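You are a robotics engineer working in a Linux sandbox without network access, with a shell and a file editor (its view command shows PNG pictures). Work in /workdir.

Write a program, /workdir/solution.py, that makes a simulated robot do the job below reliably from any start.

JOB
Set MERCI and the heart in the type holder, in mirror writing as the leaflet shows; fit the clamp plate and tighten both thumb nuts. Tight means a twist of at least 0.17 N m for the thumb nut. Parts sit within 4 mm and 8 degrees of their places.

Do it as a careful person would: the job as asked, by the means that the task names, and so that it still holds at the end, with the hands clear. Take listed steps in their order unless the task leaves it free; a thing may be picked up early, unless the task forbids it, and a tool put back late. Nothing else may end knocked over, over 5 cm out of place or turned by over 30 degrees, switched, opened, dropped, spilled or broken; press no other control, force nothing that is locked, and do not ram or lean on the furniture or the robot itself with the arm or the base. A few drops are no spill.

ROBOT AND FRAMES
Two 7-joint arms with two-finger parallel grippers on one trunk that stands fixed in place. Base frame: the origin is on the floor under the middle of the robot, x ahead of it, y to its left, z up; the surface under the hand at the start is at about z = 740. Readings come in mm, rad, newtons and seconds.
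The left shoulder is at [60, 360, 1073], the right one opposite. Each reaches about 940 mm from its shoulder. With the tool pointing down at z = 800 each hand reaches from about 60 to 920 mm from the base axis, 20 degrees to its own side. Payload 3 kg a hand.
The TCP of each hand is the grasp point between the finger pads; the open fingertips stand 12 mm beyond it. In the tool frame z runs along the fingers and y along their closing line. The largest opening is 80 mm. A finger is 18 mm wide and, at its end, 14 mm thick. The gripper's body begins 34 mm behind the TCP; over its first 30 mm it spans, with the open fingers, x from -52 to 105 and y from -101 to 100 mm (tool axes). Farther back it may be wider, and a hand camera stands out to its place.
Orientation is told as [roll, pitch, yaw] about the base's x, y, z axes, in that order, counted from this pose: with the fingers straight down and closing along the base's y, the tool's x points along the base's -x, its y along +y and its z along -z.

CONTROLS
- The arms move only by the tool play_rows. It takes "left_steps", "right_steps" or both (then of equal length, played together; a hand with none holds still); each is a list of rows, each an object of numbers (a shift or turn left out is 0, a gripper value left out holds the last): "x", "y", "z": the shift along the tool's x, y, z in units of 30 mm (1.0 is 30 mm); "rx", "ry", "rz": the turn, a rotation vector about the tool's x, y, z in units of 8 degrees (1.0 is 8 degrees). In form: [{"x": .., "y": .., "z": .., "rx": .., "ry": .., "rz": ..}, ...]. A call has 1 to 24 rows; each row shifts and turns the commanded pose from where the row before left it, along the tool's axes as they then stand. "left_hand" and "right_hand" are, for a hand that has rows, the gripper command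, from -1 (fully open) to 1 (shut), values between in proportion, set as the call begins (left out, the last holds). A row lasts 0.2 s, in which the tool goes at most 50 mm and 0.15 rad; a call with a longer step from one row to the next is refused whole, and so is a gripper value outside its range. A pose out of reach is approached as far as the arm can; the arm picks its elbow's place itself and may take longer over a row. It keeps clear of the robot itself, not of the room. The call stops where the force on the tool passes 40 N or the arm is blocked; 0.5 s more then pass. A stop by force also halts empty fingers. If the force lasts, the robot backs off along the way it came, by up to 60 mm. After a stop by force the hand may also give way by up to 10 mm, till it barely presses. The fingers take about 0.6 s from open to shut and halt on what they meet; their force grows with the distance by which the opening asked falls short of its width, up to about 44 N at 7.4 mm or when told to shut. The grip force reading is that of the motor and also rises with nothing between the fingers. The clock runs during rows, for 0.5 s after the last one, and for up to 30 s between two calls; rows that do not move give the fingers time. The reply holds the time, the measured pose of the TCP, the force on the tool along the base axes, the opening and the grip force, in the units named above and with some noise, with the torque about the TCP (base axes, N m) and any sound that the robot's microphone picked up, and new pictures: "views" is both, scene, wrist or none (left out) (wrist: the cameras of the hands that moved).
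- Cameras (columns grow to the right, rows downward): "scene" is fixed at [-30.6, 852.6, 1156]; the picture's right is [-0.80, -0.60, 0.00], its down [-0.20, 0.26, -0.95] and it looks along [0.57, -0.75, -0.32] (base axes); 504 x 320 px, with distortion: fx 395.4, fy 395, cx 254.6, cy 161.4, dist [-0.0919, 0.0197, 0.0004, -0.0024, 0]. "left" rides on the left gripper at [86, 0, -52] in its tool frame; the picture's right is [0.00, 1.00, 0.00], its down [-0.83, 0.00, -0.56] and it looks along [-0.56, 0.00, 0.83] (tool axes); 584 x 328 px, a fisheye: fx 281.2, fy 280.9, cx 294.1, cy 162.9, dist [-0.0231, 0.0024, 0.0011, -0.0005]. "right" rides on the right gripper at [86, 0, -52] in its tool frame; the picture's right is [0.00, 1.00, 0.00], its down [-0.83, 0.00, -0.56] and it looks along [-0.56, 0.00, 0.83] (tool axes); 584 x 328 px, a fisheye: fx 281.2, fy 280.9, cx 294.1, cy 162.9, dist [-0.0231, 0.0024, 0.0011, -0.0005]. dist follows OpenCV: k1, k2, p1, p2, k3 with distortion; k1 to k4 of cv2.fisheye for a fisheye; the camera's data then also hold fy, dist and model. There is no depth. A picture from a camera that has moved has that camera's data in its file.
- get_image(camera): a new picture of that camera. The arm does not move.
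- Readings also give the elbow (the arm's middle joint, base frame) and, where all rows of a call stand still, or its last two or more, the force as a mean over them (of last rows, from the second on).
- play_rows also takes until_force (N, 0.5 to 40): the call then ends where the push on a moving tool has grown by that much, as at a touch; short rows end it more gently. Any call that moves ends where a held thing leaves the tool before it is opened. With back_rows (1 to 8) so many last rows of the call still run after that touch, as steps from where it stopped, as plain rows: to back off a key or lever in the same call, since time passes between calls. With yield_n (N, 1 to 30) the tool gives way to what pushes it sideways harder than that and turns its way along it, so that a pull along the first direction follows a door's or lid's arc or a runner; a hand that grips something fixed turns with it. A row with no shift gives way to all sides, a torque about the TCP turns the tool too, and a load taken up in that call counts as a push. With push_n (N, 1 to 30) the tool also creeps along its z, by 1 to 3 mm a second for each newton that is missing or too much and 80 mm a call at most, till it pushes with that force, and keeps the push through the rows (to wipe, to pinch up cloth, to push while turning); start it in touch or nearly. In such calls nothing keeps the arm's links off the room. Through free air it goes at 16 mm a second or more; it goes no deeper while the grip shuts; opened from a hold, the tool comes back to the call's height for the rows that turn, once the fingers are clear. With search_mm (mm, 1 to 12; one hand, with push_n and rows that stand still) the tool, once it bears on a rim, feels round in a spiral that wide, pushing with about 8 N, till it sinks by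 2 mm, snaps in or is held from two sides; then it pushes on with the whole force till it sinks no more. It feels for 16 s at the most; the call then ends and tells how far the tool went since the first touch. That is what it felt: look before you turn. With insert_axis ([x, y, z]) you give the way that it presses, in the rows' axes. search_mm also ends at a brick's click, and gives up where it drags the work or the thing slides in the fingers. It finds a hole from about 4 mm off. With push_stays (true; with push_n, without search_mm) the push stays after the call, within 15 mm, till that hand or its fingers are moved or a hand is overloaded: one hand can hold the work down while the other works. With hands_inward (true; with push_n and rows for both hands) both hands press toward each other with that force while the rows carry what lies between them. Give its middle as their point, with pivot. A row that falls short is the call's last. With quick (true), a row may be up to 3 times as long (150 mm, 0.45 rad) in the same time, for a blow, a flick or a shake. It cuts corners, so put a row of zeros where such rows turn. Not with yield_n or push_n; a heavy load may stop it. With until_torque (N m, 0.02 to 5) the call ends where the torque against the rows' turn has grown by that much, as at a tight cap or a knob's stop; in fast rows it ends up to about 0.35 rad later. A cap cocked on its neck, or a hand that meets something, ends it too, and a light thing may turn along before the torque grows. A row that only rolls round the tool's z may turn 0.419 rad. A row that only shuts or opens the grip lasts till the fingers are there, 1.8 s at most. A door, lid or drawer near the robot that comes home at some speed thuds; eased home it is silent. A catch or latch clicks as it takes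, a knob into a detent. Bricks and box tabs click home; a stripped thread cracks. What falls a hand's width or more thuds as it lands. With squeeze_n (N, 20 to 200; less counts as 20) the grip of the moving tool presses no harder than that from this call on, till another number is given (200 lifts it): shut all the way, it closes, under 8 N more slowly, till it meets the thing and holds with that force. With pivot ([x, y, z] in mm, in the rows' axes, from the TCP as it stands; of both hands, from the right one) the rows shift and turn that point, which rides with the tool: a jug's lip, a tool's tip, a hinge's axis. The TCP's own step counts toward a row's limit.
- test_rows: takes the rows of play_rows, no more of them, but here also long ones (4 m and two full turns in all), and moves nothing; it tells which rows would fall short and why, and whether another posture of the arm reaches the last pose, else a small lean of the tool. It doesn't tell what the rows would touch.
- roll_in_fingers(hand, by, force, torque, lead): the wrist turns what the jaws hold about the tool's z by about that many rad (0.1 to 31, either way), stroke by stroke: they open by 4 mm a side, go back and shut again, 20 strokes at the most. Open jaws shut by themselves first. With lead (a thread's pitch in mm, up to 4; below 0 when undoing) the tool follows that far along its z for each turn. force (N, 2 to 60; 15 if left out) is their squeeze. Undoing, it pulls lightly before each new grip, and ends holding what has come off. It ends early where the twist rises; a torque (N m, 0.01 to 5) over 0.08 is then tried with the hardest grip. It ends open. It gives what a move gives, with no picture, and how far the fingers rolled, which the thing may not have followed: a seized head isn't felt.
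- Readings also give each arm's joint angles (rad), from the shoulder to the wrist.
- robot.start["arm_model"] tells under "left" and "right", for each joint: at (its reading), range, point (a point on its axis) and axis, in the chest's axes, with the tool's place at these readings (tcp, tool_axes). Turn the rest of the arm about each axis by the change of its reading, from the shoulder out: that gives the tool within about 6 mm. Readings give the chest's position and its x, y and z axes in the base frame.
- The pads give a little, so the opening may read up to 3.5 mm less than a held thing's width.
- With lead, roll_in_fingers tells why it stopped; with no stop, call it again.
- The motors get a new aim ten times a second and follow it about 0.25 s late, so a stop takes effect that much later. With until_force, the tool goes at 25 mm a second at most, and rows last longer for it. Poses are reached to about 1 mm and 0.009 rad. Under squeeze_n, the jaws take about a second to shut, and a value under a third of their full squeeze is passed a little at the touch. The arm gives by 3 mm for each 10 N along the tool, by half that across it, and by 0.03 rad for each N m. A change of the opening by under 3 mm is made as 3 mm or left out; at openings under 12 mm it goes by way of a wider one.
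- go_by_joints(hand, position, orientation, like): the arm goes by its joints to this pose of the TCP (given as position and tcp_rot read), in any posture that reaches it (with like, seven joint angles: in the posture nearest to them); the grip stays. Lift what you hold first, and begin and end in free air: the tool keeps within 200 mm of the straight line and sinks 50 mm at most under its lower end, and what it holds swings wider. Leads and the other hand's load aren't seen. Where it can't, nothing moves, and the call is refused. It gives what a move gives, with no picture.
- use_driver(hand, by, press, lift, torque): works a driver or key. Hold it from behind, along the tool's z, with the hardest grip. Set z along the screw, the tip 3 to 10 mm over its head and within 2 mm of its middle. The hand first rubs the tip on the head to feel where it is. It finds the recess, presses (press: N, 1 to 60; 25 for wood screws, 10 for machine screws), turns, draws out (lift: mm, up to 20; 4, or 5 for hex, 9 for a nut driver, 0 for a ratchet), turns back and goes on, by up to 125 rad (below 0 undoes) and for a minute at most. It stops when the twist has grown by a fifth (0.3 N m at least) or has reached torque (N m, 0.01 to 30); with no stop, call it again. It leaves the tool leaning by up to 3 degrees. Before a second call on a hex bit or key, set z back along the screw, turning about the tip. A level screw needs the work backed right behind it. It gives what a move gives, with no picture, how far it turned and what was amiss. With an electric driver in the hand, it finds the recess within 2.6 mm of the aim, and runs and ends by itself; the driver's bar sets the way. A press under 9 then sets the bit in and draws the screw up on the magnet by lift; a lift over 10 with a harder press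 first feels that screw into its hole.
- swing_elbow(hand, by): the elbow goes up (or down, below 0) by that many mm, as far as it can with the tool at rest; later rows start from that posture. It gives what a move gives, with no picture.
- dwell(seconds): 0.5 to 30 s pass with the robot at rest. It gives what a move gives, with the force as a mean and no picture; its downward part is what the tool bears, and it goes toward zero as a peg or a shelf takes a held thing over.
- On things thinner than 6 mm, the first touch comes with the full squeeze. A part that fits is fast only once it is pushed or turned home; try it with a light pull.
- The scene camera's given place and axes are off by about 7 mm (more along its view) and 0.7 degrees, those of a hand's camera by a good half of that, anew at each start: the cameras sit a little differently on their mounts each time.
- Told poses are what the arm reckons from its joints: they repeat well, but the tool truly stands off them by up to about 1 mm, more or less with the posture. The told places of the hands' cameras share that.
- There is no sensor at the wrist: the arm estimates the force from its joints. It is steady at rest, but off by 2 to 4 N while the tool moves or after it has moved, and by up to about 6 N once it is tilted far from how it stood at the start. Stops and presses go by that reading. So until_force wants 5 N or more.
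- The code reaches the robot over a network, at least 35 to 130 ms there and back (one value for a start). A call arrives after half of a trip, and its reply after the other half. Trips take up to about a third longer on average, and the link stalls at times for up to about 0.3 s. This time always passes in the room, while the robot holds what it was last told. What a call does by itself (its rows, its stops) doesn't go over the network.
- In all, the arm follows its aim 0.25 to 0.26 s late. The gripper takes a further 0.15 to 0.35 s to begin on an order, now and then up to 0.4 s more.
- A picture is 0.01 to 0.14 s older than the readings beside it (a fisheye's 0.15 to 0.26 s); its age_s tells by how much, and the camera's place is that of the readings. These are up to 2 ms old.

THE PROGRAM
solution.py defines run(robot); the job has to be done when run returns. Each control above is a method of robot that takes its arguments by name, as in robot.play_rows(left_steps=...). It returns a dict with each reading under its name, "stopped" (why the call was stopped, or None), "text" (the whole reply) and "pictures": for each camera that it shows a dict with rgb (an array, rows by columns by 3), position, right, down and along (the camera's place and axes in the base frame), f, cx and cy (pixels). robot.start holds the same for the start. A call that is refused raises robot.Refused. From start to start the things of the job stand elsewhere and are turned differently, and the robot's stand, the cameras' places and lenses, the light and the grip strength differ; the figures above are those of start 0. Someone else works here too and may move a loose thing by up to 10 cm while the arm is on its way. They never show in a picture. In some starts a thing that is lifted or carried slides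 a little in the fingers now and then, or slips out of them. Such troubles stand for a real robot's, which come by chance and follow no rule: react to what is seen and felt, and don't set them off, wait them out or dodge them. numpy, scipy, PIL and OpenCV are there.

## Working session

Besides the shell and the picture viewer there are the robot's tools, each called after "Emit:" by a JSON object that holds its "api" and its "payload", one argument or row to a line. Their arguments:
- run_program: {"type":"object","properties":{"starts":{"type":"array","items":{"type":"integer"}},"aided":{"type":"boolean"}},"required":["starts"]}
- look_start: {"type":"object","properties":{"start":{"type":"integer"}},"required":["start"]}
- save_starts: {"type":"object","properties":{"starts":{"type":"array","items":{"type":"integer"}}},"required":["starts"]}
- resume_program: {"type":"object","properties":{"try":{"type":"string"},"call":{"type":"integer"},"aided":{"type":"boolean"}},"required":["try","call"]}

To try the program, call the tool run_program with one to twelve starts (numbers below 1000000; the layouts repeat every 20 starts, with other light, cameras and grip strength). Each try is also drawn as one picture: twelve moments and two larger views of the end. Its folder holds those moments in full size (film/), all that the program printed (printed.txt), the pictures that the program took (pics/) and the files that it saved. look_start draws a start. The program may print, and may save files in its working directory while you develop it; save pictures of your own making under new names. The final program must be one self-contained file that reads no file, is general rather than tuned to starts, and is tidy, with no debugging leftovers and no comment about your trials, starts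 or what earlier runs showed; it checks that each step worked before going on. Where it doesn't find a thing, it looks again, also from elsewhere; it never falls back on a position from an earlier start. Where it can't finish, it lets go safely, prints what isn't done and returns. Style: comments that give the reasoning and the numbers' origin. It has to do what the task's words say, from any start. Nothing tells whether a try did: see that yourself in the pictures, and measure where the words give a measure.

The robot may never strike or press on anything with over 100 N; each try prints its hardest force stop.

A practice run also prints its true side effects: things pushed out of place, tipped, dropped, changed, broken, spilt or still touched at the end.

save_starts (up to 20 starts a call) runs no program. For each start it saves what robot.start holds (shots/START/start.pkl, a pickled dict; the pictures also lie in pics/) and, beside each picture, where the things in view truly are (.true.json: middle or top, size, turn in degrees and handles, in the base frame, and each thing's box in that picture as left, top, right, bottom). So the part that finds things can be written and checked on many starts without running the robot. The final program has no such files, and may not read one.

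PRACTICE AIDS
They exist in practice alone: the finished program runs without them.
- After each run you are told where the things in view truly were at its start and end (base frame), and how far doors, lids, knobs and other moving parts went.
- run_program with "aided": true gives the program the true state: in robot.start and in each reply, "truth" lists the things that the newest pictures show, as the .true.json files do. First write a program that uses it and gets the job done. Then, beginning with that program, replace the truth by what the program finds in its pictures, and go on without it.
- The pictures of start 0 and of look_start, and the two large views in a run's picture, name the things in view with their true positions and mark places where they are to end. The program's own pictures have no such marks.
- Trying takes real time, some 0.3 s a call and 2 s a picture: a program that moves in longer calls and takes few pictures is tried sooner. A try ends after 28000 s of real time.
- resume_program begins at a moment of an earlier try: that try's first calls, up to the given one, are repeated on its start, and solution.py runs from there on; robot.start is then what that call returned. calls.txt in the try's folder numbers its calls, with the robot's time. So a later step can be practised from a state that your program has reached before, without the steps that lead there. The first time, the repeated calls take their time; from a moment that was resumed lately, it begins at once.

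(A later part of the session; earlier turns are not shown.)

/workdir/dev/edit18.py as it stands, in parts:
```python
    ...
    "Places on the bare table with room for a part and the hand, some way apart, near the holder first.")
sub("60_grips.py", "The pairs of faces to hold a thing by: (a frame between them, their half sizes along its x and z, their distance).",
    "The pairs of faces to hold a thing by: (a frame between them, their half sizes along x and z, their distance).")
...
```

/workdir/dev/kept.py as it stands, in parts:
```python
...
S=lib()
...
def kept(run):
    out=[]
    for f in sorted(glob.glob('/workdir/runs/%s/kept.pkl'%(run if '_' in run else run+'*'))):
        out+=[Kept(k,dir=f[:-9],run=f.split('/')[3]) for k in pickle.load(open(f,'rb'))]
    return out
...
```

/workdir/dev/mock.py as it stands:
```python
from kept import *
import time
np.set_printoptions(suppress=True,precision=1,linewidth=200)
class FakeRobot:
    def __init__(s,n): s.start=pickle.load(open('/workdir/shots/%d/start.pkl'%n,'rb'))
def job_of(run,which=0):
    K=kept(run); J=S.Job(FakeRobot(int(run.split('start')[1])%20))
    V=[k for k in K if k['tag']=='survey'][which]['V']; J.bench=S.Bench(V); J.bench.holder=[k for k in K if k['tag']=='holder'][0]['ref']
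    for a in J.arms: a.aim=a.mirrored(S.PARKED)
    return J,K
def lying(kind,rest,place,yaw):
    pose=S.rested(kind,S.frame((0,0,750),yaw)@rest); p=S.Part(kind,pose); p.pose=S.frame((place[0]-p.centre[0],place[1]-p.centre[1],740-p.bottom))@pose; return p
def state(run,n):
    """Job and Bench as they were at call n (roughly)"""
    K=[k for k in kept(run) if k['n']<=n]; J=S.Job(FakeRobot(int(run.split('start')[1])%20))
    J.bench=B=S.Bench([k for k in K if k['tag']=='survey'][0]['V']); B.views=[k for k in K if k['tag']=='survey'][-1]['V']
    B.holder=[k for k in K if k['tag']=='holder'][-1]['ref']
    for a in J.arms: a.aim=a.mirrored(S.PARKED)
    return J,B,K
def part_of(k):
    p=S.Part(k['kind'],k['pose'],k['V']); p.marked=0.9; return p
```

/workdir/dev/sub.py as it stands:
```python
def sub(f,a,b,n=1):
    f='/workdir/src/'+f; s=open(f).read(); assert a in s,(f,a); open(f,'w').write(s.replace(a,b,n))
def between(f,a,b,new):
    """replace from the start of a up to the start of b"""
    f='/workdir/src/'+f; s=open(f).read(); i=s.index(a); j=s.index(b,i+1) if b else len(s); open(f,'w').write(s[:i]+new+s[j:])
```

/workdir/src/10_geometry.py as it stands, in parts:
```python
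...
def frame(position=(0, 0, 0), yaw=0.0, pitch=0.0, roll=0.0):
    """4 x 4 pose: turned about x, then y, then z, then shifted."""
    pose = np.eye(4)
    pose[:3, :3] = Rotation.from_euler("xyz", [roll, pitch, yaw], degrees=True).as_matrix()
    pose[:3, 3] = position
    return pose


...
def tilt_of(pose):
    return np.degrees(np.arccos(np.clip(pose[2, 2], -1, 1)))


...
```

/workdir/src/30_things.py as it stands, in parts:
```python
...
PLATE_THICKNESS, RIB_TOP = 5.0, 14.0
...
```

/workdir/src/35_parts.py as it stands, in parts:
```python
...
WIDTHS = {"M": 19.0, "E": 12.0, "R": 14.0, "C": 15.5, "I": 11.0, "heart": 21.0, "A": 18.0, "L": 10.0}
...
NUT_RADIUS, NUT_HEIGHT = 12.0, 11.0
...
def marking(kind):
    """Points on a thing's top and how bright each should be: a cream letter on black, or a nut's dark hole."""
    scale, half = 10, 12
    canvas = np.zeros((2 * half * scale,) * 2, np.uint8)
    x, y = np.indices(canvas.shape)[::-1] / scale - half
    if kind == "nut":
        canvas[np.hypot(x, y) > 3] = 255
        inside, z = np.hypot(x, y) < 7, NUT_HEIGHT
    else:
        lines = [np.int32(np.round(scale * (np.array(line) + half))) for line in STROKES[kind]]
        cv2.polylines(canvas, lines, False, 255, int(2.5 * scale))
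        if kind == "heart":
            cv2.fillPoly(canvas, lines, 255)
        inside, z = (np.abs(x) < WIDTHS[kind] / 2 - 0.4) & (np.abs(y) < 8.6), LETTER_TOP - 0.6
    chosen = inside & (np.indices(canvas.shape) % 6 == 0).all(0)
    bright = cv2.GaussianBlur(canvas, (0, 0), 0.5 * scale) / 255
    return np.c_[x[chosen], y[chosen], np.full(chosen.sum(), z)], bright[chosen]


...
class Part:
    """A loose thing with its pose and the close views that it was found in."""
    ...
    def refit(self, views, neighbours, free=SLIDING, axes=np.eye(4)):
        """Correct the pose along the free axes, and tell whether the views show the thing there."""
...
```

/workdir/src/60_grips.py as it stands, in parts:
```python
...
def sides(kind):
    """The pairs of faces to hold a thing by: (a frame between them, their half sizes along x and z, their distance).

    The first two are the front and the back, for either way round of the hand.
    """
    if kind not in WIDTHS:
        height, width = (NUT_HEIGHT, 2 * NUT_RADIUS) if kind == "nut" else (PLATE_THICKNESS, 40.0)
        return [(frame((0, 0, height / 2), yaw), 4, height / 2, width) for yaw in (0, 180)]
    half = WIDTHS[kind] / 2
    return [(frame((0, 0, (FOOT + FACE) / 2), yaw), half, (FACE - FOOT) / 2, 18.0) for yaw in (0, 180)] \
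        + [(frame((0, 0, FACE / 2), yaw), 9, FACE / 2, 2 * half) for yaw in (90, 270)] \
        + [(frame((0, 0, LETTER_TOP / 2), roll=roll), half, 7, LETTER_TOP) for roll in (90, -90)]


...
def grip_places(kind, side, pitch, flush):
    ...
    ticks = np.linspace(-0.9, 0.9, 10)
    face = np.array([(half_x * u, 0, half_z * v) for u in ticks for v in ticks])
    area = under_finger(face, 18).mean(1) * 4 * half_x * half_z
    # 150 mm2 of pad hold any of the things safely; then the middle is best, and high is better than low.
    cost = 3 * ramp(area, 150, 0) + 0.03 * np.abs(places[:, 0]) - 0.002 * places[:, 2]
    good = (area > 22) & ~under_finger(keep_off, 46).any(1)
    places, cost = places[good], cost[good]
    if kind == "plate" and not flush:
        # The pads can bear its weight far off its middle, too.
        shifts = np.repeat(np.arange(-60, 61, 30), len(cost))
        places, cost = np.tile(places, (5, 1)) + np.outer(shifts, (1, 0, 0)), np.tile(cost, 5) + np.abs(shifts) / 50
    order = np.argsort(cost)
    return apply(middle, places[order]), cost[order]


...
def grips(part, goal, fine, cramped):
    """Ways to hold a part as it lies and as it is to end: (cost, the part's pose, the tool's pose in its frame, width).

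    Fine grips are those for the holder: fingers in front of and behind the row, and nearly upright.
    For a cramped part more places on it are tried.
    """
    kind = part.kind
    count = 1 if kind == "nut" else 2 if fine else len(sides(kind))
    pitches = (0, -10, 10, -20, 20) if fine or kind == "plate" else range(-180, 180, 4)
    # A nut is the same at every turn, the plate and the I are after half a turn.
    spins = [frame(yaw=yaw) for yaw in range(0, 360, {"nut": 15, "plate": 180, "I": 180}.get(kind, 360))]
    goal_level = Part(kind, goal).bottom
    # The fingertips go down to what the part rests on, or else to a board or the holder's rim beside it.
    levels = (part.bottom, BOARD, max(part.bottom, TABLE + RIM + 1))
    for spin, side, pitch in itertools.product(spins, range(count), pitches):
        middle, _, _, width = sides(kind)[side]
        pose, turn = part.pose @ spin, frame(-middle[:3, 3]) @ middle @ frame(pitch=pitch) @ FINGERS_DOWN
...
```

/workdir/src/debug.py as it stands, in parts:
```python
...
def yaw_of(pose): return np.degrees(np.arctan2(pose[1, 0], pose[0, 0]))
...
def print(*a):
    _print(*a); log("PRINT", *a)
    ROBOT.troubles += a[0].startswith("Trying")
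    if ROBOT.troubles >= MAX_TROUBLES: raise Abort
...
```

Emit:
{"api": "run_program", "payload": {
  "starts": [73,74,75,76,77,78,79],
  "aided": true
}}

```text
start 73: the program ran to its end; ended at 1419 s after 807 calls; force stops 0; side effects: none; picture: runs/042_start73/film.png
truly, at the start (base frame, mm): type holder middle [466.0, 2.0, 757.0], turned -86.0 degrees; heart stamp middle [544.0, 400.0, 754.0], turned -147.0 degrees; letter i stamp middle [326.0, -54.0, 754.0], turned -32.0 degrees; letter c stamp middle [686.0, 230.0, 754.0], turned -26.0 degrees; letter r stamp middle [567.0, 251.0, 754.0], turned 119.0 degrees; letter e stamp middle [538.0, 141.0, 754.0], turned 8.0 degrees; letter m stamp middle [530.0, 201.0, 754.0], turned -162.0 degrees; clamp plate middle [505.0, -292.0, 756.0], turned -100.0 degrees; thumb nut middle [362.0, -233.0, 746.0], turned -78.0 degrees; thumb nut middle [546.0, -152.0, 746.0], turned -164.0 degrees; leaflet middle [707.0, -45.0, 873.0], turned -88.0 degrees; letter l stamp middle [486.0, 209.0, 760.0], turned -90.0 degrees; letter a stamp middle [424.0, 261.0, 760.0], turned -90.0 degrees; type board middle [455.0, 235.0, 743.0], turned -90.0 degrees; clamp rest middle [476.0, -286.0, 747.0], turned -100.0 degrees; twine reel middle [870.0, -420.0, 770.0], turned 20.0 degrees
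truly, at the end (base frame, mm): type holder middle [466.0, 1.0, 757.0], turned -86.0 degrees; heart stamp middle [413.0, 34.0, 766.0], turned -86.0 degrees; letter i stamp middle [414.0, 16.0, 766.0], turned -86.0 degrees; letter c stamp middle [415.0, 3.0, 766.0], turned -86.0 degrees; letter r stamp middle [417.0, -12.0, 766.0], turned -86.0 degrees; letter e stamp middle [417.0, -25.0, 766.0], turned -86.0 degrees; letter m stamp middle [419.0, -41.0, 766.0], turned -86.0 degrees; clamp plate middle [366.0, -6.0, 742.0], turned -85.0 degrees; thumb nut middle [362.0, -233.0, 746.0], turned -78.0 degrees; thumb nut middle [546.0, -152.0, 746.0], turned -164.0 degrees; small flower middle [367.0, 675.0, 758.0], turned -90.0 degrees; small flower middle [367.0, 609.0, 758.0], turned -73.0 degrees; new bead middle [428.0, -691.0, 757.0], turned -90.0 degrees; small flower middle [434.0, 642.0, 758.0], turned -39.0 degrees; end knob middle [428.0, -637.0, 755.0], turned -90.0 degrees; small flower middle [368.0, 543.0, 758.0], turned -56.0 degrees
Trying to set the stamp I: the left arm was stopped in row 4 (left hand): the held thing left the tool; the commanded pose is now the measured one.
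Trying to set the stamp heart: the left arm was stopped in row 5 (left hand): the held thing left the tool; the commanded pose is now the measured one.
Trying to fit the clamp plate: the right arm was injected drop.
Trying to fit the clamp plate: the left arm was injected drop.
Trying to fit the clamp plate: no hand can take the plate.
Trying to fit the clamp plate: no hand can take the plate.
Trying to fit the clamp plate: no hand can take the plate.
Trying to fit the clamp plate: no hand can take the plate.
Trying to fit the clamp plate: no hand can take the plate.
Trying to fit the clamp plate: no hand can take the plate.
Trying to fit the clamp plate: no hand can take the plate.
Trying to fit the clamp plate: no hand can take the plate.
Not done: fit the clamp plate; put thumb nut 1 on its stud; put thumb nut 2 on its stud; tighten thumb nut 1; tighten thumb nut 2.

start 74: the program ran to its end; ended at 735 s after 411 calls; force stops 0; side effects: none; picture: runs/042_start74/film.png
truly, at the start (base frame, mm): type holder middle [599.0, -95.0, 757.0], turned -93.0 degrees; heart stamp middle [575.0, 368.0, 754.0], turned 145.0 degrees; letter i stamp middle [547.0, 105.0, 760.0], turned 47.0 degrees; letter c stamp middle [747.0, 323.0, 754.0], turned 51.0 degrees; letter r stamp middle [687.0, 107.0, 754.0], turned 38.0 degrees; letter e stamp middle [429.0, 253.0, 754.0], turned 88.0 degrees; letter m stamp middle [468.0, 70.0, 754.0], turned -83.0 degrees; clamp plate middle [561.0, -331.0, 756.0], turned -96.0 degrees; thumb nut middle [473.0, -99.0, 746.0], turned -80.0 degrees; thumb nut middle [460.0, -339.0, 749.0], turned -156.0 degrees; letter l stamp middle [606.0, 121.0, 760.0], turned -89.0 degrees; letter a stamp middle [543.0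, 172.0, 760.0], turned -89.0 degrees; type board middle [575.0, 147.0, 743.0], turned -89.0 degrees; clamp rest middle [531.0, -328.0, 747.0], turned -96.0 degrees; leaflet middle [836.0, 11.0, 873.0], turned -94.0 degrees; twine reel middle [960.0, 300.0, 770.0], turned -20.0 degrees
truly, at the end (base frame, mm): type holder middle [598.0, -99.0, 757.0], turned -91.0 degrees; heart stamp middle [549.0, -62.0, 766.0], turned -92.0 degrees; letter i stamp middle [548.0, -79.0, 766.0], turned 88.0 degrees; letter c stamp middle [548.0, -92.0, 766.0], turned -91.0 degrees; letter r stamp middle [548.0, -107.0, 766.0], turned -91.0 degrees; letter e stamp middle [548.0, -120.0, 766.0], turned -91.0 degrees; letter m stamp middle [547.0, -136.0, 766.0], turned -91.0 degrees; clamp plate middle [549.0, -98.0, 762.0], turned -91.0 degrees; thumb nut middle [473.0, -99.0, 746.0], turned -80.0 degrees; thumb nut middle [460.0, -339.0, 749.0], turned -156.0 degrees; letter l stamp middle [606.0, 121.0, 760.0], turned -89.0 degrees; type board middle [575.0, 147.0, 743.0], turned -89.0 degrees; clamp rest middle [532.0, -328.0, 747.0], turned -96.0 degrees; letter a stamp middle [543.0, 172.0, 760.0], turned -89.0 degrees; leaflet middle [836.0, 11.0, 873.0], turned -94.0 degrees; small flower middle [467.0, 625.0, 758.0], turned -90.0 degrees
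Trying to set the stamp C: the left arm was stopped in row 5 (left hand): the held thing left the tool; the commanded pose is now the measured one.
Trying to fit the clamp plate: the right arm was injected drop.
Trying to fit the clamp plate: the right arm was injected drop.
ABORTED

start 75: the program ran to its end; ended at 1233 s after 713 calls; force stops 0; side effects: none; picture: runs/042_start75/film.png
truly, at the start (base frame, mm): type holder middle [480.0, -15.0, 757.0], turned -90.0 degrees; heart stamp middle [333.0, 36.0, 754.0], turned 22.0 degrees; letter i stamp middle [265.0, 292.0, 754.0], turned -47.0 degrees; letter c stamp middle [373.0, 98.0, 754.0], turned -77.0 degrees; letter r stamp middle [303.0, 249.0, 754.0], turned -121.0 degrees; letter e stamp middle [502.0, 241.0, 754.0], turned -31.0 degrees; letter m stamp middle [562.0, 178.0, 754.0], turned 40.0 degrees; clamp plate middle [468.0, -276.0, 756.0], turned -82.0 degrees; thumb nut middle [489.0, -146.0, 746.0], turned 96.0 degrees; thumb nut middle [294.0, -206.0, 746.0], turned -53.0 degrees; letter l stamp middle [436.0, 209.0, 760.0], turned -90.0 degrees; leaflet middle [688.0, -77.0, 873.0], turned -87.0 degrees; letter a stamp middle [374.0, 261.0, 760.0], turned -90.0 degrees; type board middle [405.0, 235.0, 743.0], turned -90.0 degrees; clamp rest middle [438.0, -280.0, 747.0], turned -82.0 degrees; small flower middle [318.0, 543.0, 758.0], turned -56.0 degrees
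truly, at the end (base frame, mm): type holder middle [480.0, -18.0, 757.0], turned -89.0 degrees; heart stamp middle [429.0, 17.0, 766.0], turned -89.0 degrees; letter i stamp middle [429.0, 1.0, 766.0], turned -89.0 degrees; letter c stamp middle [429.0, -12.0, 766.0], turned -89.0 degrees; letter r stamp middle [429.0, -27.0, 766.0], turned -89.0 degrees; letter e stamp middle [430.0, -40.0, 766.0], turned -89.0 degrees; letter m stamp middle [429.0, -56.0, 766.0], turned -89.0 degrees; clamp plate middle [379.0, -20.0, 742.0], turned -89.0 degrees; thumb nut middle [489.0, -146.0, 746.0], turned 96.0 degrees; thumb nut middle [294.0, -206.0, 746.0], turned -53.0 degrees; new bead middle [378.0, -691.0, 757.0], turned -90.0 degrees; small flower middle [317.0, 609.0, 758.0], turned -73.0 degrees; end knob middle [378.0, -637.0, 755.0], turned -90.0 degrees; keychain bar middle [415.0, -820.0, 814.0], turned -90.0 degrees; large bead middle [432.0, -691.0, 757.0], turned -90.0 degrees; cracked bead middle [432.0, -637.0, 757.0], turned -90.0 degrees
Trying to set the stamp R: the fingers met something on their way to the R.
Trying to fit the clamp plate: the right arm was injected drop.
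Trying to fit the clamp plate: no hand can take the plate.
Trying to fit the clamp plate: no hand can take the plate.
Trying to fit the clamp plate: no hand can take the plate.
Trying to fit the clamp plate: no hand can take the plate.
Trying to fit the clamp plate: no hand can take the plate.
Trying to fit the clamp plate: no hand can take the plate.
Trying to fit the clamp plate: no hand can take the plate.
Trying to fit the clamp plate: no hand can take the plate.
Trying to fit the clamp plate: no hand can take the plate.
Not done: fit the clamp plate; put thumb nut 1 on its stud; put thumb nut 2 on its stud; tighten thumb nut 1; tighten thumb nut 2.

start 76: the program ran to its end; ended at 1188 s after 712 calls; force stops 0; side effects: none; picture: runs/042_start76/film.png
truly, at the start (base frame, mm): type holder middle [516.0, -15.0, 757.0], turned -13.0 degrees; heart stamp middle [497.0, 140.0, 754.0], turned 64.0 degrees; letter i stamp middle [518.0, 383.0, 754.0], turned -160.0 degrees; letter c stamp middle [455.0, 346.0, 754.0], turned -38.0 degrees; letter r stamp middle [511.0, 289.0, 747.0], turned -157.0 degrees; letter e stamp middle [445.0, 111.0, 754.0], turned -66.0 degrees; letter m stamp middle [397.0, 156.0, 754.0], turned 12.0 degrees; clamp plate middle [542.0, -245.0, 756.0], turned -112.0 degrees; thumb nut middle [647.0, -106.0, 746.0], turned 93.0 degrees; thumb nut middle [703.0, -145.0, 746.0], turned -36.0 degrees; letter a stamp middle [567.0, 245.0, 760.0], turned -83.0 degrees; letter l stamp middle [635.0, 202.0, 760.0], turned -83.0 degrees; clamp rest middle [514.0, -234.0, 747.0], turned -112.0 degrees; type board middle [601.0, 224.0, 743.0], turned -83.0 degrees; small flower middle [467.0, 543.0, 758.0],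 turned -56.0 degrees; small flower middle [534.0, 577.0, 758.0], turned -22.0 degrees
truly, at the end (base frame, mm): type holder middle [517.0, -15.0, 757.0], turned -13.0 degrees; heart stamp middle [471.0, -56.0, 766.0], turned -13.0 degrees; letter i stamp middle [487.0, -60.0, 766.0], turned 167.0 degrees; letter c stamp middle [500.0, -63.0, 766.0], turned -13.0 degrees; letter r stamp middle [514.0, -66.0, 766.0], turned -13.0 degrees; letter e stamp middle [527.0, -69.0, 766.0], turned -13.0 degrees; letter m stamp middle [543.0, -72.0, 766.0], turned -13.0 degrees; clamp plate middle [504.0, -116.0, 746.0], turned 172.0 degrees; thumb nut middle [647.0, -106.0, 746.0], turned 93.0 degrees; thumb nut middle [703.0, -145.0, 746.0], turned -36.0 degrees; small flower middle [467.0, 543.0, 758.0], turned -56.0 degrees; new bead middle [528.0, -691.0, 757.0], turned -90.0 degrees; end knob middle [528.0, -637.0, 755.0], turned -90.0 degrees; small flower middle [534.0, 642.0, 758.0], turned -39.0 degrees; small peg board middle [500.0, 610.0, 750.0], turned -90.0 degrees; small bead middle [528.0, -583.0, 754.0], turned -90.0 degrees
Trying to set the stamp M: not all stamps and nuts were found.
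Trying to fit the clamp plate: the right arm was injected drop.
Trying to fit the clamp plate: no hand can take the plate.
Trying to fit the clamp plate: no hand can take the plate.
Trying to fit the clamp plate: no hand can take the plate.
Trying to fit the clamp plate: no hand can take the plate.
Trying to fit the clamp plate: no hand can take the plate.
Trying to fit the clamp plate: no hand can take the plate.
Trying to fit the clamp plate: no hand can take the plate.
Trying to fit the clamp plate: no hand can take the plate.
Trying to fit the clamp plate: no hand can take the plate.
Not done: fit the clamp plate; put thumb nut 1 on its stud; put thumb nut 2 on its stud; tighten thumb nut 1; tighten thumb nut 2.

start 77: the program ran to its end; ended at 1604 s after 839 calls; force stops 0; side effects: none; picture: runs/042_start77/film.png
truly, at the start (base frame, mm): type holder middle [448.0, 75.0, 757.0], turned -83.0 degrees; heart stamp middle [261.0, 300.0, 754.0], turned -67.0 degrees; letter i stamp middle [540.0, 346.0, 754.0], turned -168.0 degrees; letter c stamp middle [252.0, 131.0, 754.0], turned -41.0 degrees; letter r stamp middle [437.0, 199.0, 754.0], turned -9.0 degrees; letter e stamp middle [542.0, 415.0, 754.0], turned 76.0 degrees; letter m stamp middle [302.0, 36.0, 754.0], turned -86.0 degrees; clamp plate middle [425.0, -172.0, 756.0], turned -55.0 degrees; thumb nut middle [244.0, 58.0, 746.0], turned 10.0 degrees; thumb nut middle [319.0, -166.0, 751.0], turned -92.0 degrees; letter a stamp middle [374.0, 361.0, 760.0], turned -90.0 degrees; letter l stamp middle [436.0, 309.0, 760.0], turned -90.0 degrees; type board middle [405.0, 335.0, 743.0], turned -90.0 degrees; leaflet middle [715.0, 95.0, 873.0], turned -106.0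 degrees; clamp rest middle [400.0, -189.0, 747.0], turned -55.0 degrees; small flower middle [318.0, 643.0, 758.0], turned -56.0 degrees
truly, at the end (base frame, mm): type holder middle [448.0, 74.0, 757.0], turned -83.0 degrees; heart stamp middle [394.0, 105.0, 766.0], turned -83.0 degrees; letter i stamp middle [396.0, 87.0, 766.0], turned -83.0 degrees; letter c stamp middle [398.0, 74.0, 766.0], turned -84.0 degrees; letter r stamp middle [400.0, 59.0, 766.0], turned -84.0 degrees; letter e stamp middle [401.0, 46.0, 766.0], turned -84.0 degrees; letter m stamp middle [403.0, 30.0, 766.0], turned -84.0 degrees; clamp plate middle [392.0, 67.0, 776.0], turned -83.0 degrees; thumb nut middle [244.0, 58.0, 746.0], turned 10.0 degrees; thumb nut middle [319.0, -166.0, 751.0], turned -92.0 degrees; keychain bar middle [415.0, -720.0, 814.0], turned -90.0 degrees; small flower middle [318.0, 643.0, 758.0], turned -56.0 degrees; small flower middle [384.0, 677.0, 758.0], turned -22.0 degrees; small flower middle [318.0, 709.0, 758.0], turned -73.0 degrees; new bead middle [378.0, -591.0, 757.0], turned -90.0 degrees; small peg board middle [350.0, 710.0, 750.0], turned -90.0 degrees
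Trying to fit the clamp plate: the left arm was injected drop.
Trying to fit the clamp plate: the clamp plate was not found.
Trying to set the stamp M: the clamp plate was not found.
Trying to set the stamp M: the clamp plate was not found.
Trying to set the stamp M: the clamp plate was not found.
Trying to set the stamp M: the clamp plate was not found.
Trying to set the stamp M: the clamp plate was not found.
Trying to set the stamp M: the clamp plate was not found.
Trying to set the stamp M: not all stamps and nuts were found.
Trying to set the stamp M: not all stamps and nuts were found.
Trying to set the stamp M: not all stamps and nuts were found.
Not done: set the stamp M; set the stamp E; set the stamp R; set the stamp C; set the stamp I; set the stamp heart; fit the clamp plate; put thumb nut 1 on its stud; put thumb nut 2 on its stud; tighten thumb nut 1; tighten thumb nut 2.

start 78: the program ran to its end; ended at 1023 s after 621 calls; force stops 0; side effects: none; picture: runs/042_start78/film.png
truly, at the start (base frame, mm): type holder middle [544.0, 6.0, 757.0], turned -86.0 degrees; heart stamp middle [487.0, 449.0, 758.0], turned -169.0 degrees; letter i stamp middle [402.0, 42.0, 754.0], turned -16.0 degrees; letter c stamp middle [371.0, 347.0, 754.0], turned -138.0 degrees; letter r stamp middle [535.0, 185.0, 754.0], turned -151.0 degrees; letter e stamp middle [389.0, 179.0, 754.0], turned 125.0 degrees; letter m stamp middle [591.0, 147.0, 754.0], turned 94.0 degrees; clamp plate middle [451.0, -201.0, 756.0], turned -70.0 degrees; thumb nut middle [572.0, -159.0, 746.0], turned 5.0 degrees; thumb nut middle [406.0, -16.0, 746.0], turned 70.0 degrees; clamp rest middle [423.0, -211.0, 747.0], turned -70.0 degrees; spacer bead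 middle [532.0, -479.0, 750.0], turned -90.0 degrees; letter l stamp middle [556.0, 303.0, 760.0], turned -90.0 degrees; small bead middle [478.0, -479.0, 754.0], turned -90.0 degrees; letter a stamp middle [494.0, 355.0, 760.0], turned -90.0 degrees; type board middle [525.0, 329.0, 743.0], turned -90.0 degrees
truly, at the end (base frame, mm): type holder middle [545.0, 5.0, 757.0], turned -86.0 degrees; heart stamp middle [492.0, 38.0, 766.0], turned -86.0 degrees; letter i stamp middle [493.0, 21.0, 766.0], turned -86.0 degrees; letter c stamp middle [494.0, 8.0, 766.0], turned -86.0 degrees; letter r stamp middle [495.0, -7.0, 766.0], turned -86.0 degrees; letter e stamp middle [496.0, -20.0, 766.0], turned -86.0 degrees; letter m stamp middle [497.0, -36.0, 766.0], turned -86.0 degrees; clamp plate middle [444.0, -1.0, 742.0], turned -85.0 degrees; thumb nut middle [572.0, -159.0, 746.0], turned 5.0 degrees; thumb nut middle [406.0, -16.0, 746.0], turned 70.0 degrees; small flower middle [418.0, 659.0, 758.0], turned -73.0 degrees; small flower middle [418.0, 593.0, 758.0], turned -56.0 degrees; keychain bar middle [515.0, -770.0, 814.0], turned -90.0 degrees; new bead middle [478.0, -641.0, 757.0], turned -90.0 degrees; small flower middle [484.0, 692.0, 758.0], turned -39.0 degrees; small flower middle [484.0, 626.0, 758.0], turned -22.0 degrees
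Trying to fit the clamp plate: the left arm was injected drop.
Trying to fit the clamp plate: no hand can take the plate.
Trying to fit the clamp plate: no hand can take the plate.
Trying to fit the clamp plate: no hand can take the plate.
Trying to fit the clamp plate: no hand can take the plate.
Trying to fit the clamp plate: no hand can take the plate.
Trying to fit the clamp plate: no hand can take the plate.
Trying to fit the clamp plate: no hand can take the plate.
Trying to fit the clamp plate: no hand can take the plate.
Trying to fit the clamp plate: no hand can take the plate.
Not done: fit the clamp plate; put thumb nut 1 on its stud; put thumb nut 2 on its stud; tighten thumb nut 1; tighten thumb nut 2.

start 79: the program ran to its end; ended at 1068 s after 616 calls; force stops 0; side effects: none; picture: runs/042_start79/film.png
truly, at the start (base frame, mm): type holder middle [482.0, 58.0, 757.0], turned 89.0 degrees; heart stamp middle [400.0, 311.0, 754.0], turned 46.0 degrees; letter i stamp middle [378.0, 177.0, 754.0], turned -158.0 degrees; letter c stamp middle [383.0, 231.0, 754.0], turned 2.0 degrees; letter r stamp middle [360.0, 67.0, 754.0], turned -106.0 degrees; letter e stamp middle [712.0, 242.0, 754.0], turned -43.0 degrees; letter m stamp middle [504.0, 355.0, 760.0], turned 160.0 degrees; clamp plate middle [575.0, -212.0, 756.0], turned -90.0 degrees; thumb nut middle [632.0, 21.0, 746.0], turned -150.0 degrees; thumb nut middle [354.0, -97.0, 746.0], turned -36.0 degrees; letter a stamp middle [463.0, 310.0, 760.0], turned -91.0 degrees; letter l stamp middle [524.0, 257.0, 760.0], turned -91.0 degrees; type board middle [494.0, 283.0, 743.0], turned -91.0 degrees; small flower middle [417.0, 593.0, 758.0], turned -56.0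 degrees; small flower middle [484.0, 627.0, 758.0], turned -22.0 degrees; clamp rest middle [545.0, -212.0, 747.0], turned -90.0 degrees
truly, at the end (base frame, mm): type holder middle [482.0, 62.0, 757.0], turned 90.0 degrees; heart stamp middle [532.0, 27.0, 766.0], turned 90.0 degrees; letter i stamp middle [533.0, 43.0, 766.0], turned -90.0 degrees; letter c stamp middle [532.0, 56.0, 766.0], turned 90.0 degrees; letter r stamp middle [533.0, 71.0, 766.0], turned 90.0 degrees; letter e stamp middle [533.0, 84.0, 766.0], turned 90.0 degrees; letter m stamp middle [533.0, 100.0, 766.0], turned 90.0 degrees; clamp plate middle [579.0, 61.0, 742.0], turned -91.0 degrees; thumb nut middle [632.0, 21.0, 746.0], turned -150.0 degrees; thumb nut middle [354.0, -97.0, 746.0], turned -36.0 degrees; small flower middle [417.0, 659.0, 758.0], turned -73.0 degrees; small flower middle [417.0, 725.0, 758.0], turned -90.0 degrees; small flower middle [417.0, 593.0, 758.0], turned -56.0 degrees; keychain bar middle [515.0, -770.0, 814.0], turned -90.0 degrees; new bead middle [478.0, -641.0, 757.0], turned -90.0 degrees; small flower middle [484.0, 692.0, 758.0], turned -39.0 degrees
Trying to fit the clamp plate: the right arm was injected drop.
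Trying to fit the clamp plate: no hand can take the plate.
Trying to fit the clamp plate: no hand can take the plate.
Trying to fit the clamp plate: no hand can take the plate.
Trying to fit the clamp plate: no hand can take the plate.
Trying to fit the clamp plate: no hand can take the plate.
Trying to fit the clamp plate: no hand can take the plate.
Trying to fit the clamp plate: no hand can take the plate.
Trying to fit the clamp plate: no hand can take the plate.
Trying to fit the clamp plate: no hand can take the plate.
Not done: fit the clamp plate; put thumb nut 1 on its stud; put thumb nut 2 on its stud; tighten thumb nut 1; tighten thumb nut 2.
```

```bash
cd /workdir/dev && grep -A22 INJECTED ../runs/042_start77/log.txt | cut -c1-150 | head -40; grep -A12 INJECTED ../runs/042_start76/log.txt | grep " plate " | cut -c1-150; cat pick.py
```

```text
 214   406 INJECTED DROP plate [397.0 68.5 805.5] holder frame [0.6 -0.5 65.5]
 216   411    stopped: play_rows injected drop
 216   411 miss injected drop [-0.5 -0.2 5.8 -0.2 0.1 0.0] [397.5 68.7 799.7 -83.6 -0.1 -0.0] [-91.8 -22.4 139.3 144.6 39.6 22.9 -71.3]
 216   411 PRINT Trying to fit the clamp plate: the left arm was injected drop.
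 220   418 swing left [339.5 670.2 1119.6 20.1 0.0 -0.0] [-120.9 540.0 1277.2] [21.7 317.4 1394.5]
 221   419 unwind left [339.5 670.2 1119.6 20.1 0.0 -0.0] [-28.1 8.2 22.1 23.5 -6.4 14.1 0.6]
 252   465 find holder 0.55 0.97 [397.3 70.4 740.0] -83.25
 252   465 in place M 0.00 0.48 [1.7 -0.5 -0.0 -0.0 0.0 -0.8]
 256   479 plate 0.39 0.14 [403.6 55.0 745.1] [401.7 54.0 746.0] 35.14
 260   485 plate 0.00 0.00 [397.0 67.0 740.0] [397.0 67.0 740.0] 0.00
 264   491 plate 0.55 0.53 [395.2 67.8 776.3] [395.3 67.9 776.3] 1.43
 269   502 plate 0.21 0.26 [369.3 -488.7 752.6] [369.0 -491.0 754.0] 22.17
 269   502 PRINT Trying to fit the clamp plate: the clamp plate was not found.
 303   551 find holder 0.57 0.98 [397.3 68.6 740.0] -83.19
 303   551 in place M 0.00 0.46 [-0.1 -0.6 -0.0 -0.0 0.0 -1.6]
 307   565 plate 0.42 0.40 [395.1 67.1 758.1] [395.3 67.3 758.1] 2.98
 311   570 plate 0.46 0.34 [390.4 66.2 743.2] [391.5 66.1 746.0] 2.79
 315   576 plate 0.56 0.53 [395.3 67.7 776.0] [395.3 67.8 776.0] 1.56
 318   580    test: right right hand would fall short: row 2, 3 (row 2: joint 2, 4 at its end (1 is at the shoulder); short by 8.0 mm and 0.332 rad; a
 319   580    test: right right hand would fall short: row 2, 3 (row 2: joint 2, 4 at its end (1 is at the shoulder); short by 8.0 mm and 0.332 rad; a
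 322   588 plate 0.11 0.10 [209.7 -321.7 782.9] [209.6 -319.1 782.8] 16.05
 322   588 PRINT Trying to set the stamp M: the clamp plate was not found.
 356   634 find holder 0.46 0.97 [397.4 67.8 740.0] -82.87
 290   505 INJECTED DROP plate [500.1 -125.3 811.7] holder frame [8.5 -60.9 71.7]
 327   556 in place plate 0.05 0.00 [-0.8 -1.0 -0.0 0.0 0.0 0.7]
# pick.py run:tag:n ...  -> montage
from kept import *
T=[]
for a in sys.argv[1:]:
    run,tag,n=a.split(':'); b,s=run.split('_')
    T+=[t for k in kept('%s_start%s'%(b,s)) if k['tag']==tag and k['n']==int(n) for t in tiles(k)]
sheet(T,min(len(T),1300//max(t.shape[1] for t in T)))
```

```bash
cd /workdir/dev && grep -E "^ *[0-9]+ +[0-9]+ plate " ../runs/042_start76/log.txt | head -3 | cut -c1-150; n=$(grep -E "^ *[0-9]+ +[0-9]+ plate " ../runs/042_start76/log.txt | sed -n 2p | awk '{print $1}'); python3 pick.py 042_77:plate:264 042_76:plate:$n
```

```text
  38    60 plate 0.96 0.90 [540.6 -245.6 753.3] [540.6 -245.5 754.0] 1.42
 331   571 plate 0.78 0.52 [503.9 -116.6 743.5] [503.2 -115.8 746.0] 11.26
 369   632 plate 0.79 0.49 [503.9 -116.6 743.1] [503.1 -115.6 746.0] 11.83
```

View /workdir/pics/m1.png

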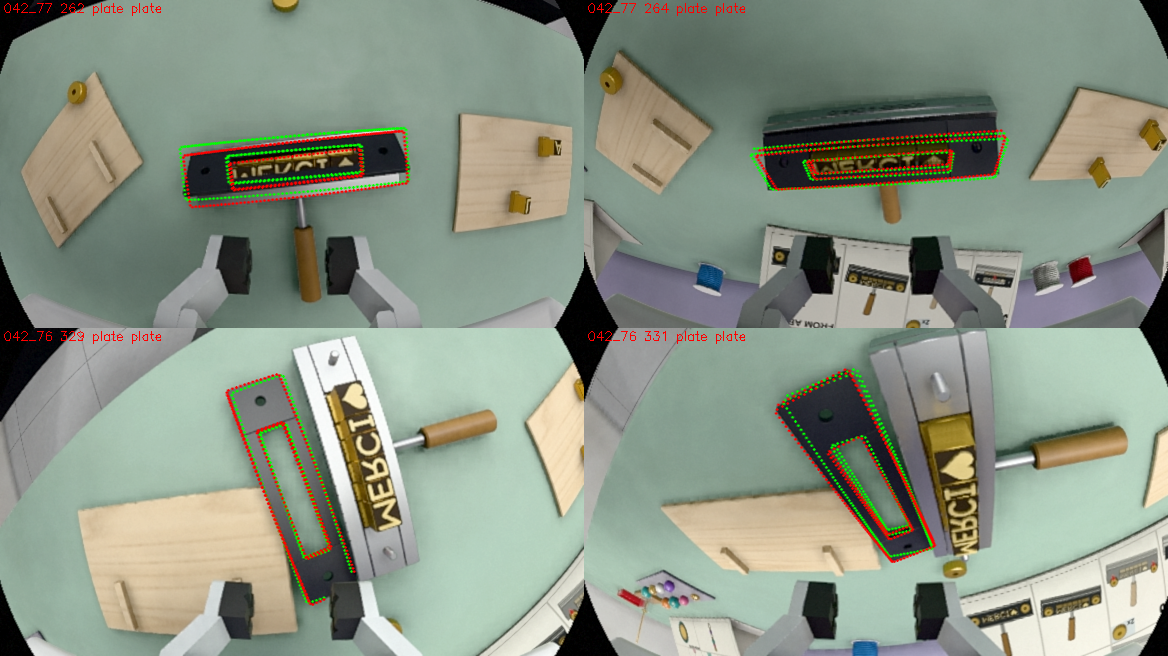

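```bash
cd /workdir/dev && python3 - <<'EOF'
from sub import *
between('60_grips.py','''    if kind not in WIDTHS:
        height, width''','''    half = WIDTHS[kind] / 2''','''    if kind == "nut":
        return [(frame((0, 0, NUT_HEIGHT / 2)), 4, NUT_HEIGHT / 2, 2 * NUT_RADIUS)]
    if kind == "plate":
        # With one finger in its window, the plate can also be held by either of the bars beside that.
        return [(frame((0, y, PLATE_THICKNESS / 2), yaw), 4, PLATE_THICKNESS / 2, width)
                for y, width in ((0, 40.0), (15, 10.0), (-15, 10.0)) for yaw in (0, 180)]
''')
sub('60_grips.py','''        # The pads can bear its weight far off its middle, too.
        shifts = np.repeat(np.arange(-60, 61, 30), len(cost))
        places, cost = np.tile(places, (5, 1)) + np.outer(shifts, (1, 0, 0)), np.tile(cost, 5) + np.abs(shifts) / 50
''','''        # The pads can bear its weight far off its middle, too; the window ends sooner.
        shifts = (0, -30, 30, -60, 60)[:5 if side < 2 else 3]
        places = np.vstack([places + (shift, 0, 0) for shift in shifts])
        cost = np.hstack([cost + abs(shift) / 50 for shift in shifts])
''')
sub('60_grips.py','''    count = 1 if kind == "nut" else 2 if fine else len(sides(kind))
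''','''    count = len(sides(kind)[:2] if fine or kind == "plate" and not cramped else sides(kind))
''')
EOF
cd .. && ./build.sh >/dev/null; cd dev; cat > t77.py <<'EOF'
from mock import *
for run in ('042_start77',):
  K=[k for k in kept(run) if k['tag']=='plate']
  for k in K[1:8]:
    V=k['V']; T=[t for t in V[0].truth or [] if 'clamp plate' in t['name']]
    print(k['n'],k['ref'][:3,3],S.yaw_of(k['ref']),T and {a:b for a,b in T[0].items() if a not in('box','name')})
    for roll in (0,-30,30,-55,55):
      for pre in (0,1):
        t=time.time()
        p=S.Part('plate',k['ref']@S.frame(roll=roll),V)
        if pre: p.refit(V,k['B'])
        p.refit(V,k['B'],S.ALL)
        print('   ',roll,pre,'%.2f'%p.likeness,p.centre,'%.1f'%S.tilt_of(p.pose),'%.2fs'%(time.time()-t))
EOF
python3 t77.py | cut -c1-200 | head -50
```

```text
Traceback (most recent call last):
  File "/workdir/dev/t77.py", line 6, in <module>
    print(k['n'],k['ref'][:3,3],S.yaw_of(k['ref']),T and {a:b for a,b in T[0].items() if a not in('box','name')})
                                ^^^^^^^^
AttributeError: module 'sol' has no attribute 'yaw_of'
```

```bash
cd /workdir/dev && sed -i 's/S.yaw_of(k\[.ref.\]),//' t77.py && python3 t77.py | cut -c1-200 | head -46
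```

```text
256 [394.  67. 754.] {'centre': [392.0, 67.0, 776.0], 'size': [168.0, 40.0, 5.0], 'yaw': -83.0, 'tilt': 46, 'foot_top_z': [759.0, 792.0]}
    0 0 0.41 [395.4  67.7 760.7] 2.9 0.05s
    0 1 0.39 [402.2  55.  747.1] 35.1 0.07s
    -30 0 0.58 [394.5  56.2 753.5] 41.4 0.04s
    -30 1 0.61 [394.9  56.9 753. ] 43.5 0.08s
    30 0 0.27 [403.6  69.7 773.4] 10.0 0.04s
    30 1 0.39 [395.2  67.5 775.9] 19.7 0.08s
    -55 0 0.59 [394.6  56.1 753.5] 41.8 0.04s
    -55 1 0.57 [394.6  55.9 753.6] 41.6 0.07s
    55 0 0.37 [393.1  67.  772.5] 38.0 0.04s
    55 1 0.43 [387.3  66.7 768.9] 63.1 0.07s
260 [397.  67. 740.] {'centre': [392.0, 67.0, 776.0], 'size': [168.0, 40.0, 5.0], 'yaw': -83.0, 'tilt': 46, 'foot_top_z': [759.0, 792.0]}
    0 0 0.00 [397.   67.  742.5] 0.0 0.03s
    0 1 0.00 [397.   67.  742.5] 0.0 0.05s
    -30 0 0.70 [395.8  53.9 750.5] 43.7 0.04s
    -30 1 0.70 [395.8  53.9 750.5] 43.7 0.07s
    30 0 0.00 [398.2  67.1 742.2] 30.0 0.03s
    30 1 0.00 [398.2  67.1 742.2] 30.0 0.05s
    -55 0 0.66 [398.4  53.6 749. ] 55.2 0.04s
    -55 1 0.70 [395.9  53.8 750.4] 44.1 0.07s
    55 0 0.00 [399.   67.2 741.4] 55.0 0.03s
    55 1 0.00 [399.   67.2 741.4] 55.0 0.06s
264 [391.  67. 781.] {'centre': [392.0, 67.0, 776.0], 'size': [168.0, 40.0, 5.0], 'yaw': -83.0, 'tilt': 46, 'foot_top_z': [759.0, 792.0]}
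    0 0 0.55 [395.2  67.9 778.8] 1.4 0.05s
    0 1 0.55 [395.2  67.8 778.8] 1.4 0.09s
    -30 0 0.70 [390.8  66.5 774.9] 47.3 0.04s
    -30 1 0.70 [390.8  66.5 774.9] 47.3 0.09s
    30 0 0.37 [391.8  68.8 782.5] 41.9 0.04s
    30 1 0.36 [391.6  69.7 783.4] 42.1 0.08s
    -55 0 0.71 [390.8  66.5 774.9] 47.3 0.04s
    -55 1 0.70 [390.8  66.5 774.9] 47.3 0.09s
    55 0 0.42 [392.   68.4 780.6] 41.2 0.04s
    55 1 0.43 [391.9  68.4 780.7] 41.2 0.09s
269 [ 370. -491.  754.] {'centre': [392.0, 67.0, 776.0], 'size': [168.0, 40.0, 5.0], 'yaw': -83.0, 'tilt': 46, 'foot_top_z': [759.0, 792.0]}
    0 0 0.23 [ 368.5 -488.   750.7] 18.2 0.05s
    0 1 0.21 [ 368.4 -488.4  754.9] 22.2 0.08s
    -30 0 0.34 [ 365.6 -489.8  753.6] 39.7 0.04s
    -30 1 0.34 [ 365.6 -490.2  753.6] 39.7 0.08s
    30 0 0.23 [ 369.  -488.9  750.4] 9.4 0.04s
    30 1 0.21 [ 369.  -489.3  751.6] 12.5 0.08s
    -55 0 0.20 [ 366.4 -492.5  760.9] 36.6 0.04s
    -55 1 0.25 [ 359.6 -488.1  749.6] 63.2 0.08s
    55 0 0.23 [ 369.  -489.5  751.4] 13.9 0.04s
    55 1 0.22 [ 369.  -489.5  751.4] 13.9 0.08s
307 [394.  67. 754.] {'centre': [392.0, 67.0, 776.0], 'size': [168.0, 40.0, 5.0], 'yaw': -83.0, 'tilt': 46, 'foot_top_z': [759.0, 792.0]}
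    0 0 0.32 [395.3  68.1 762.3] 3.4 0.05s
```

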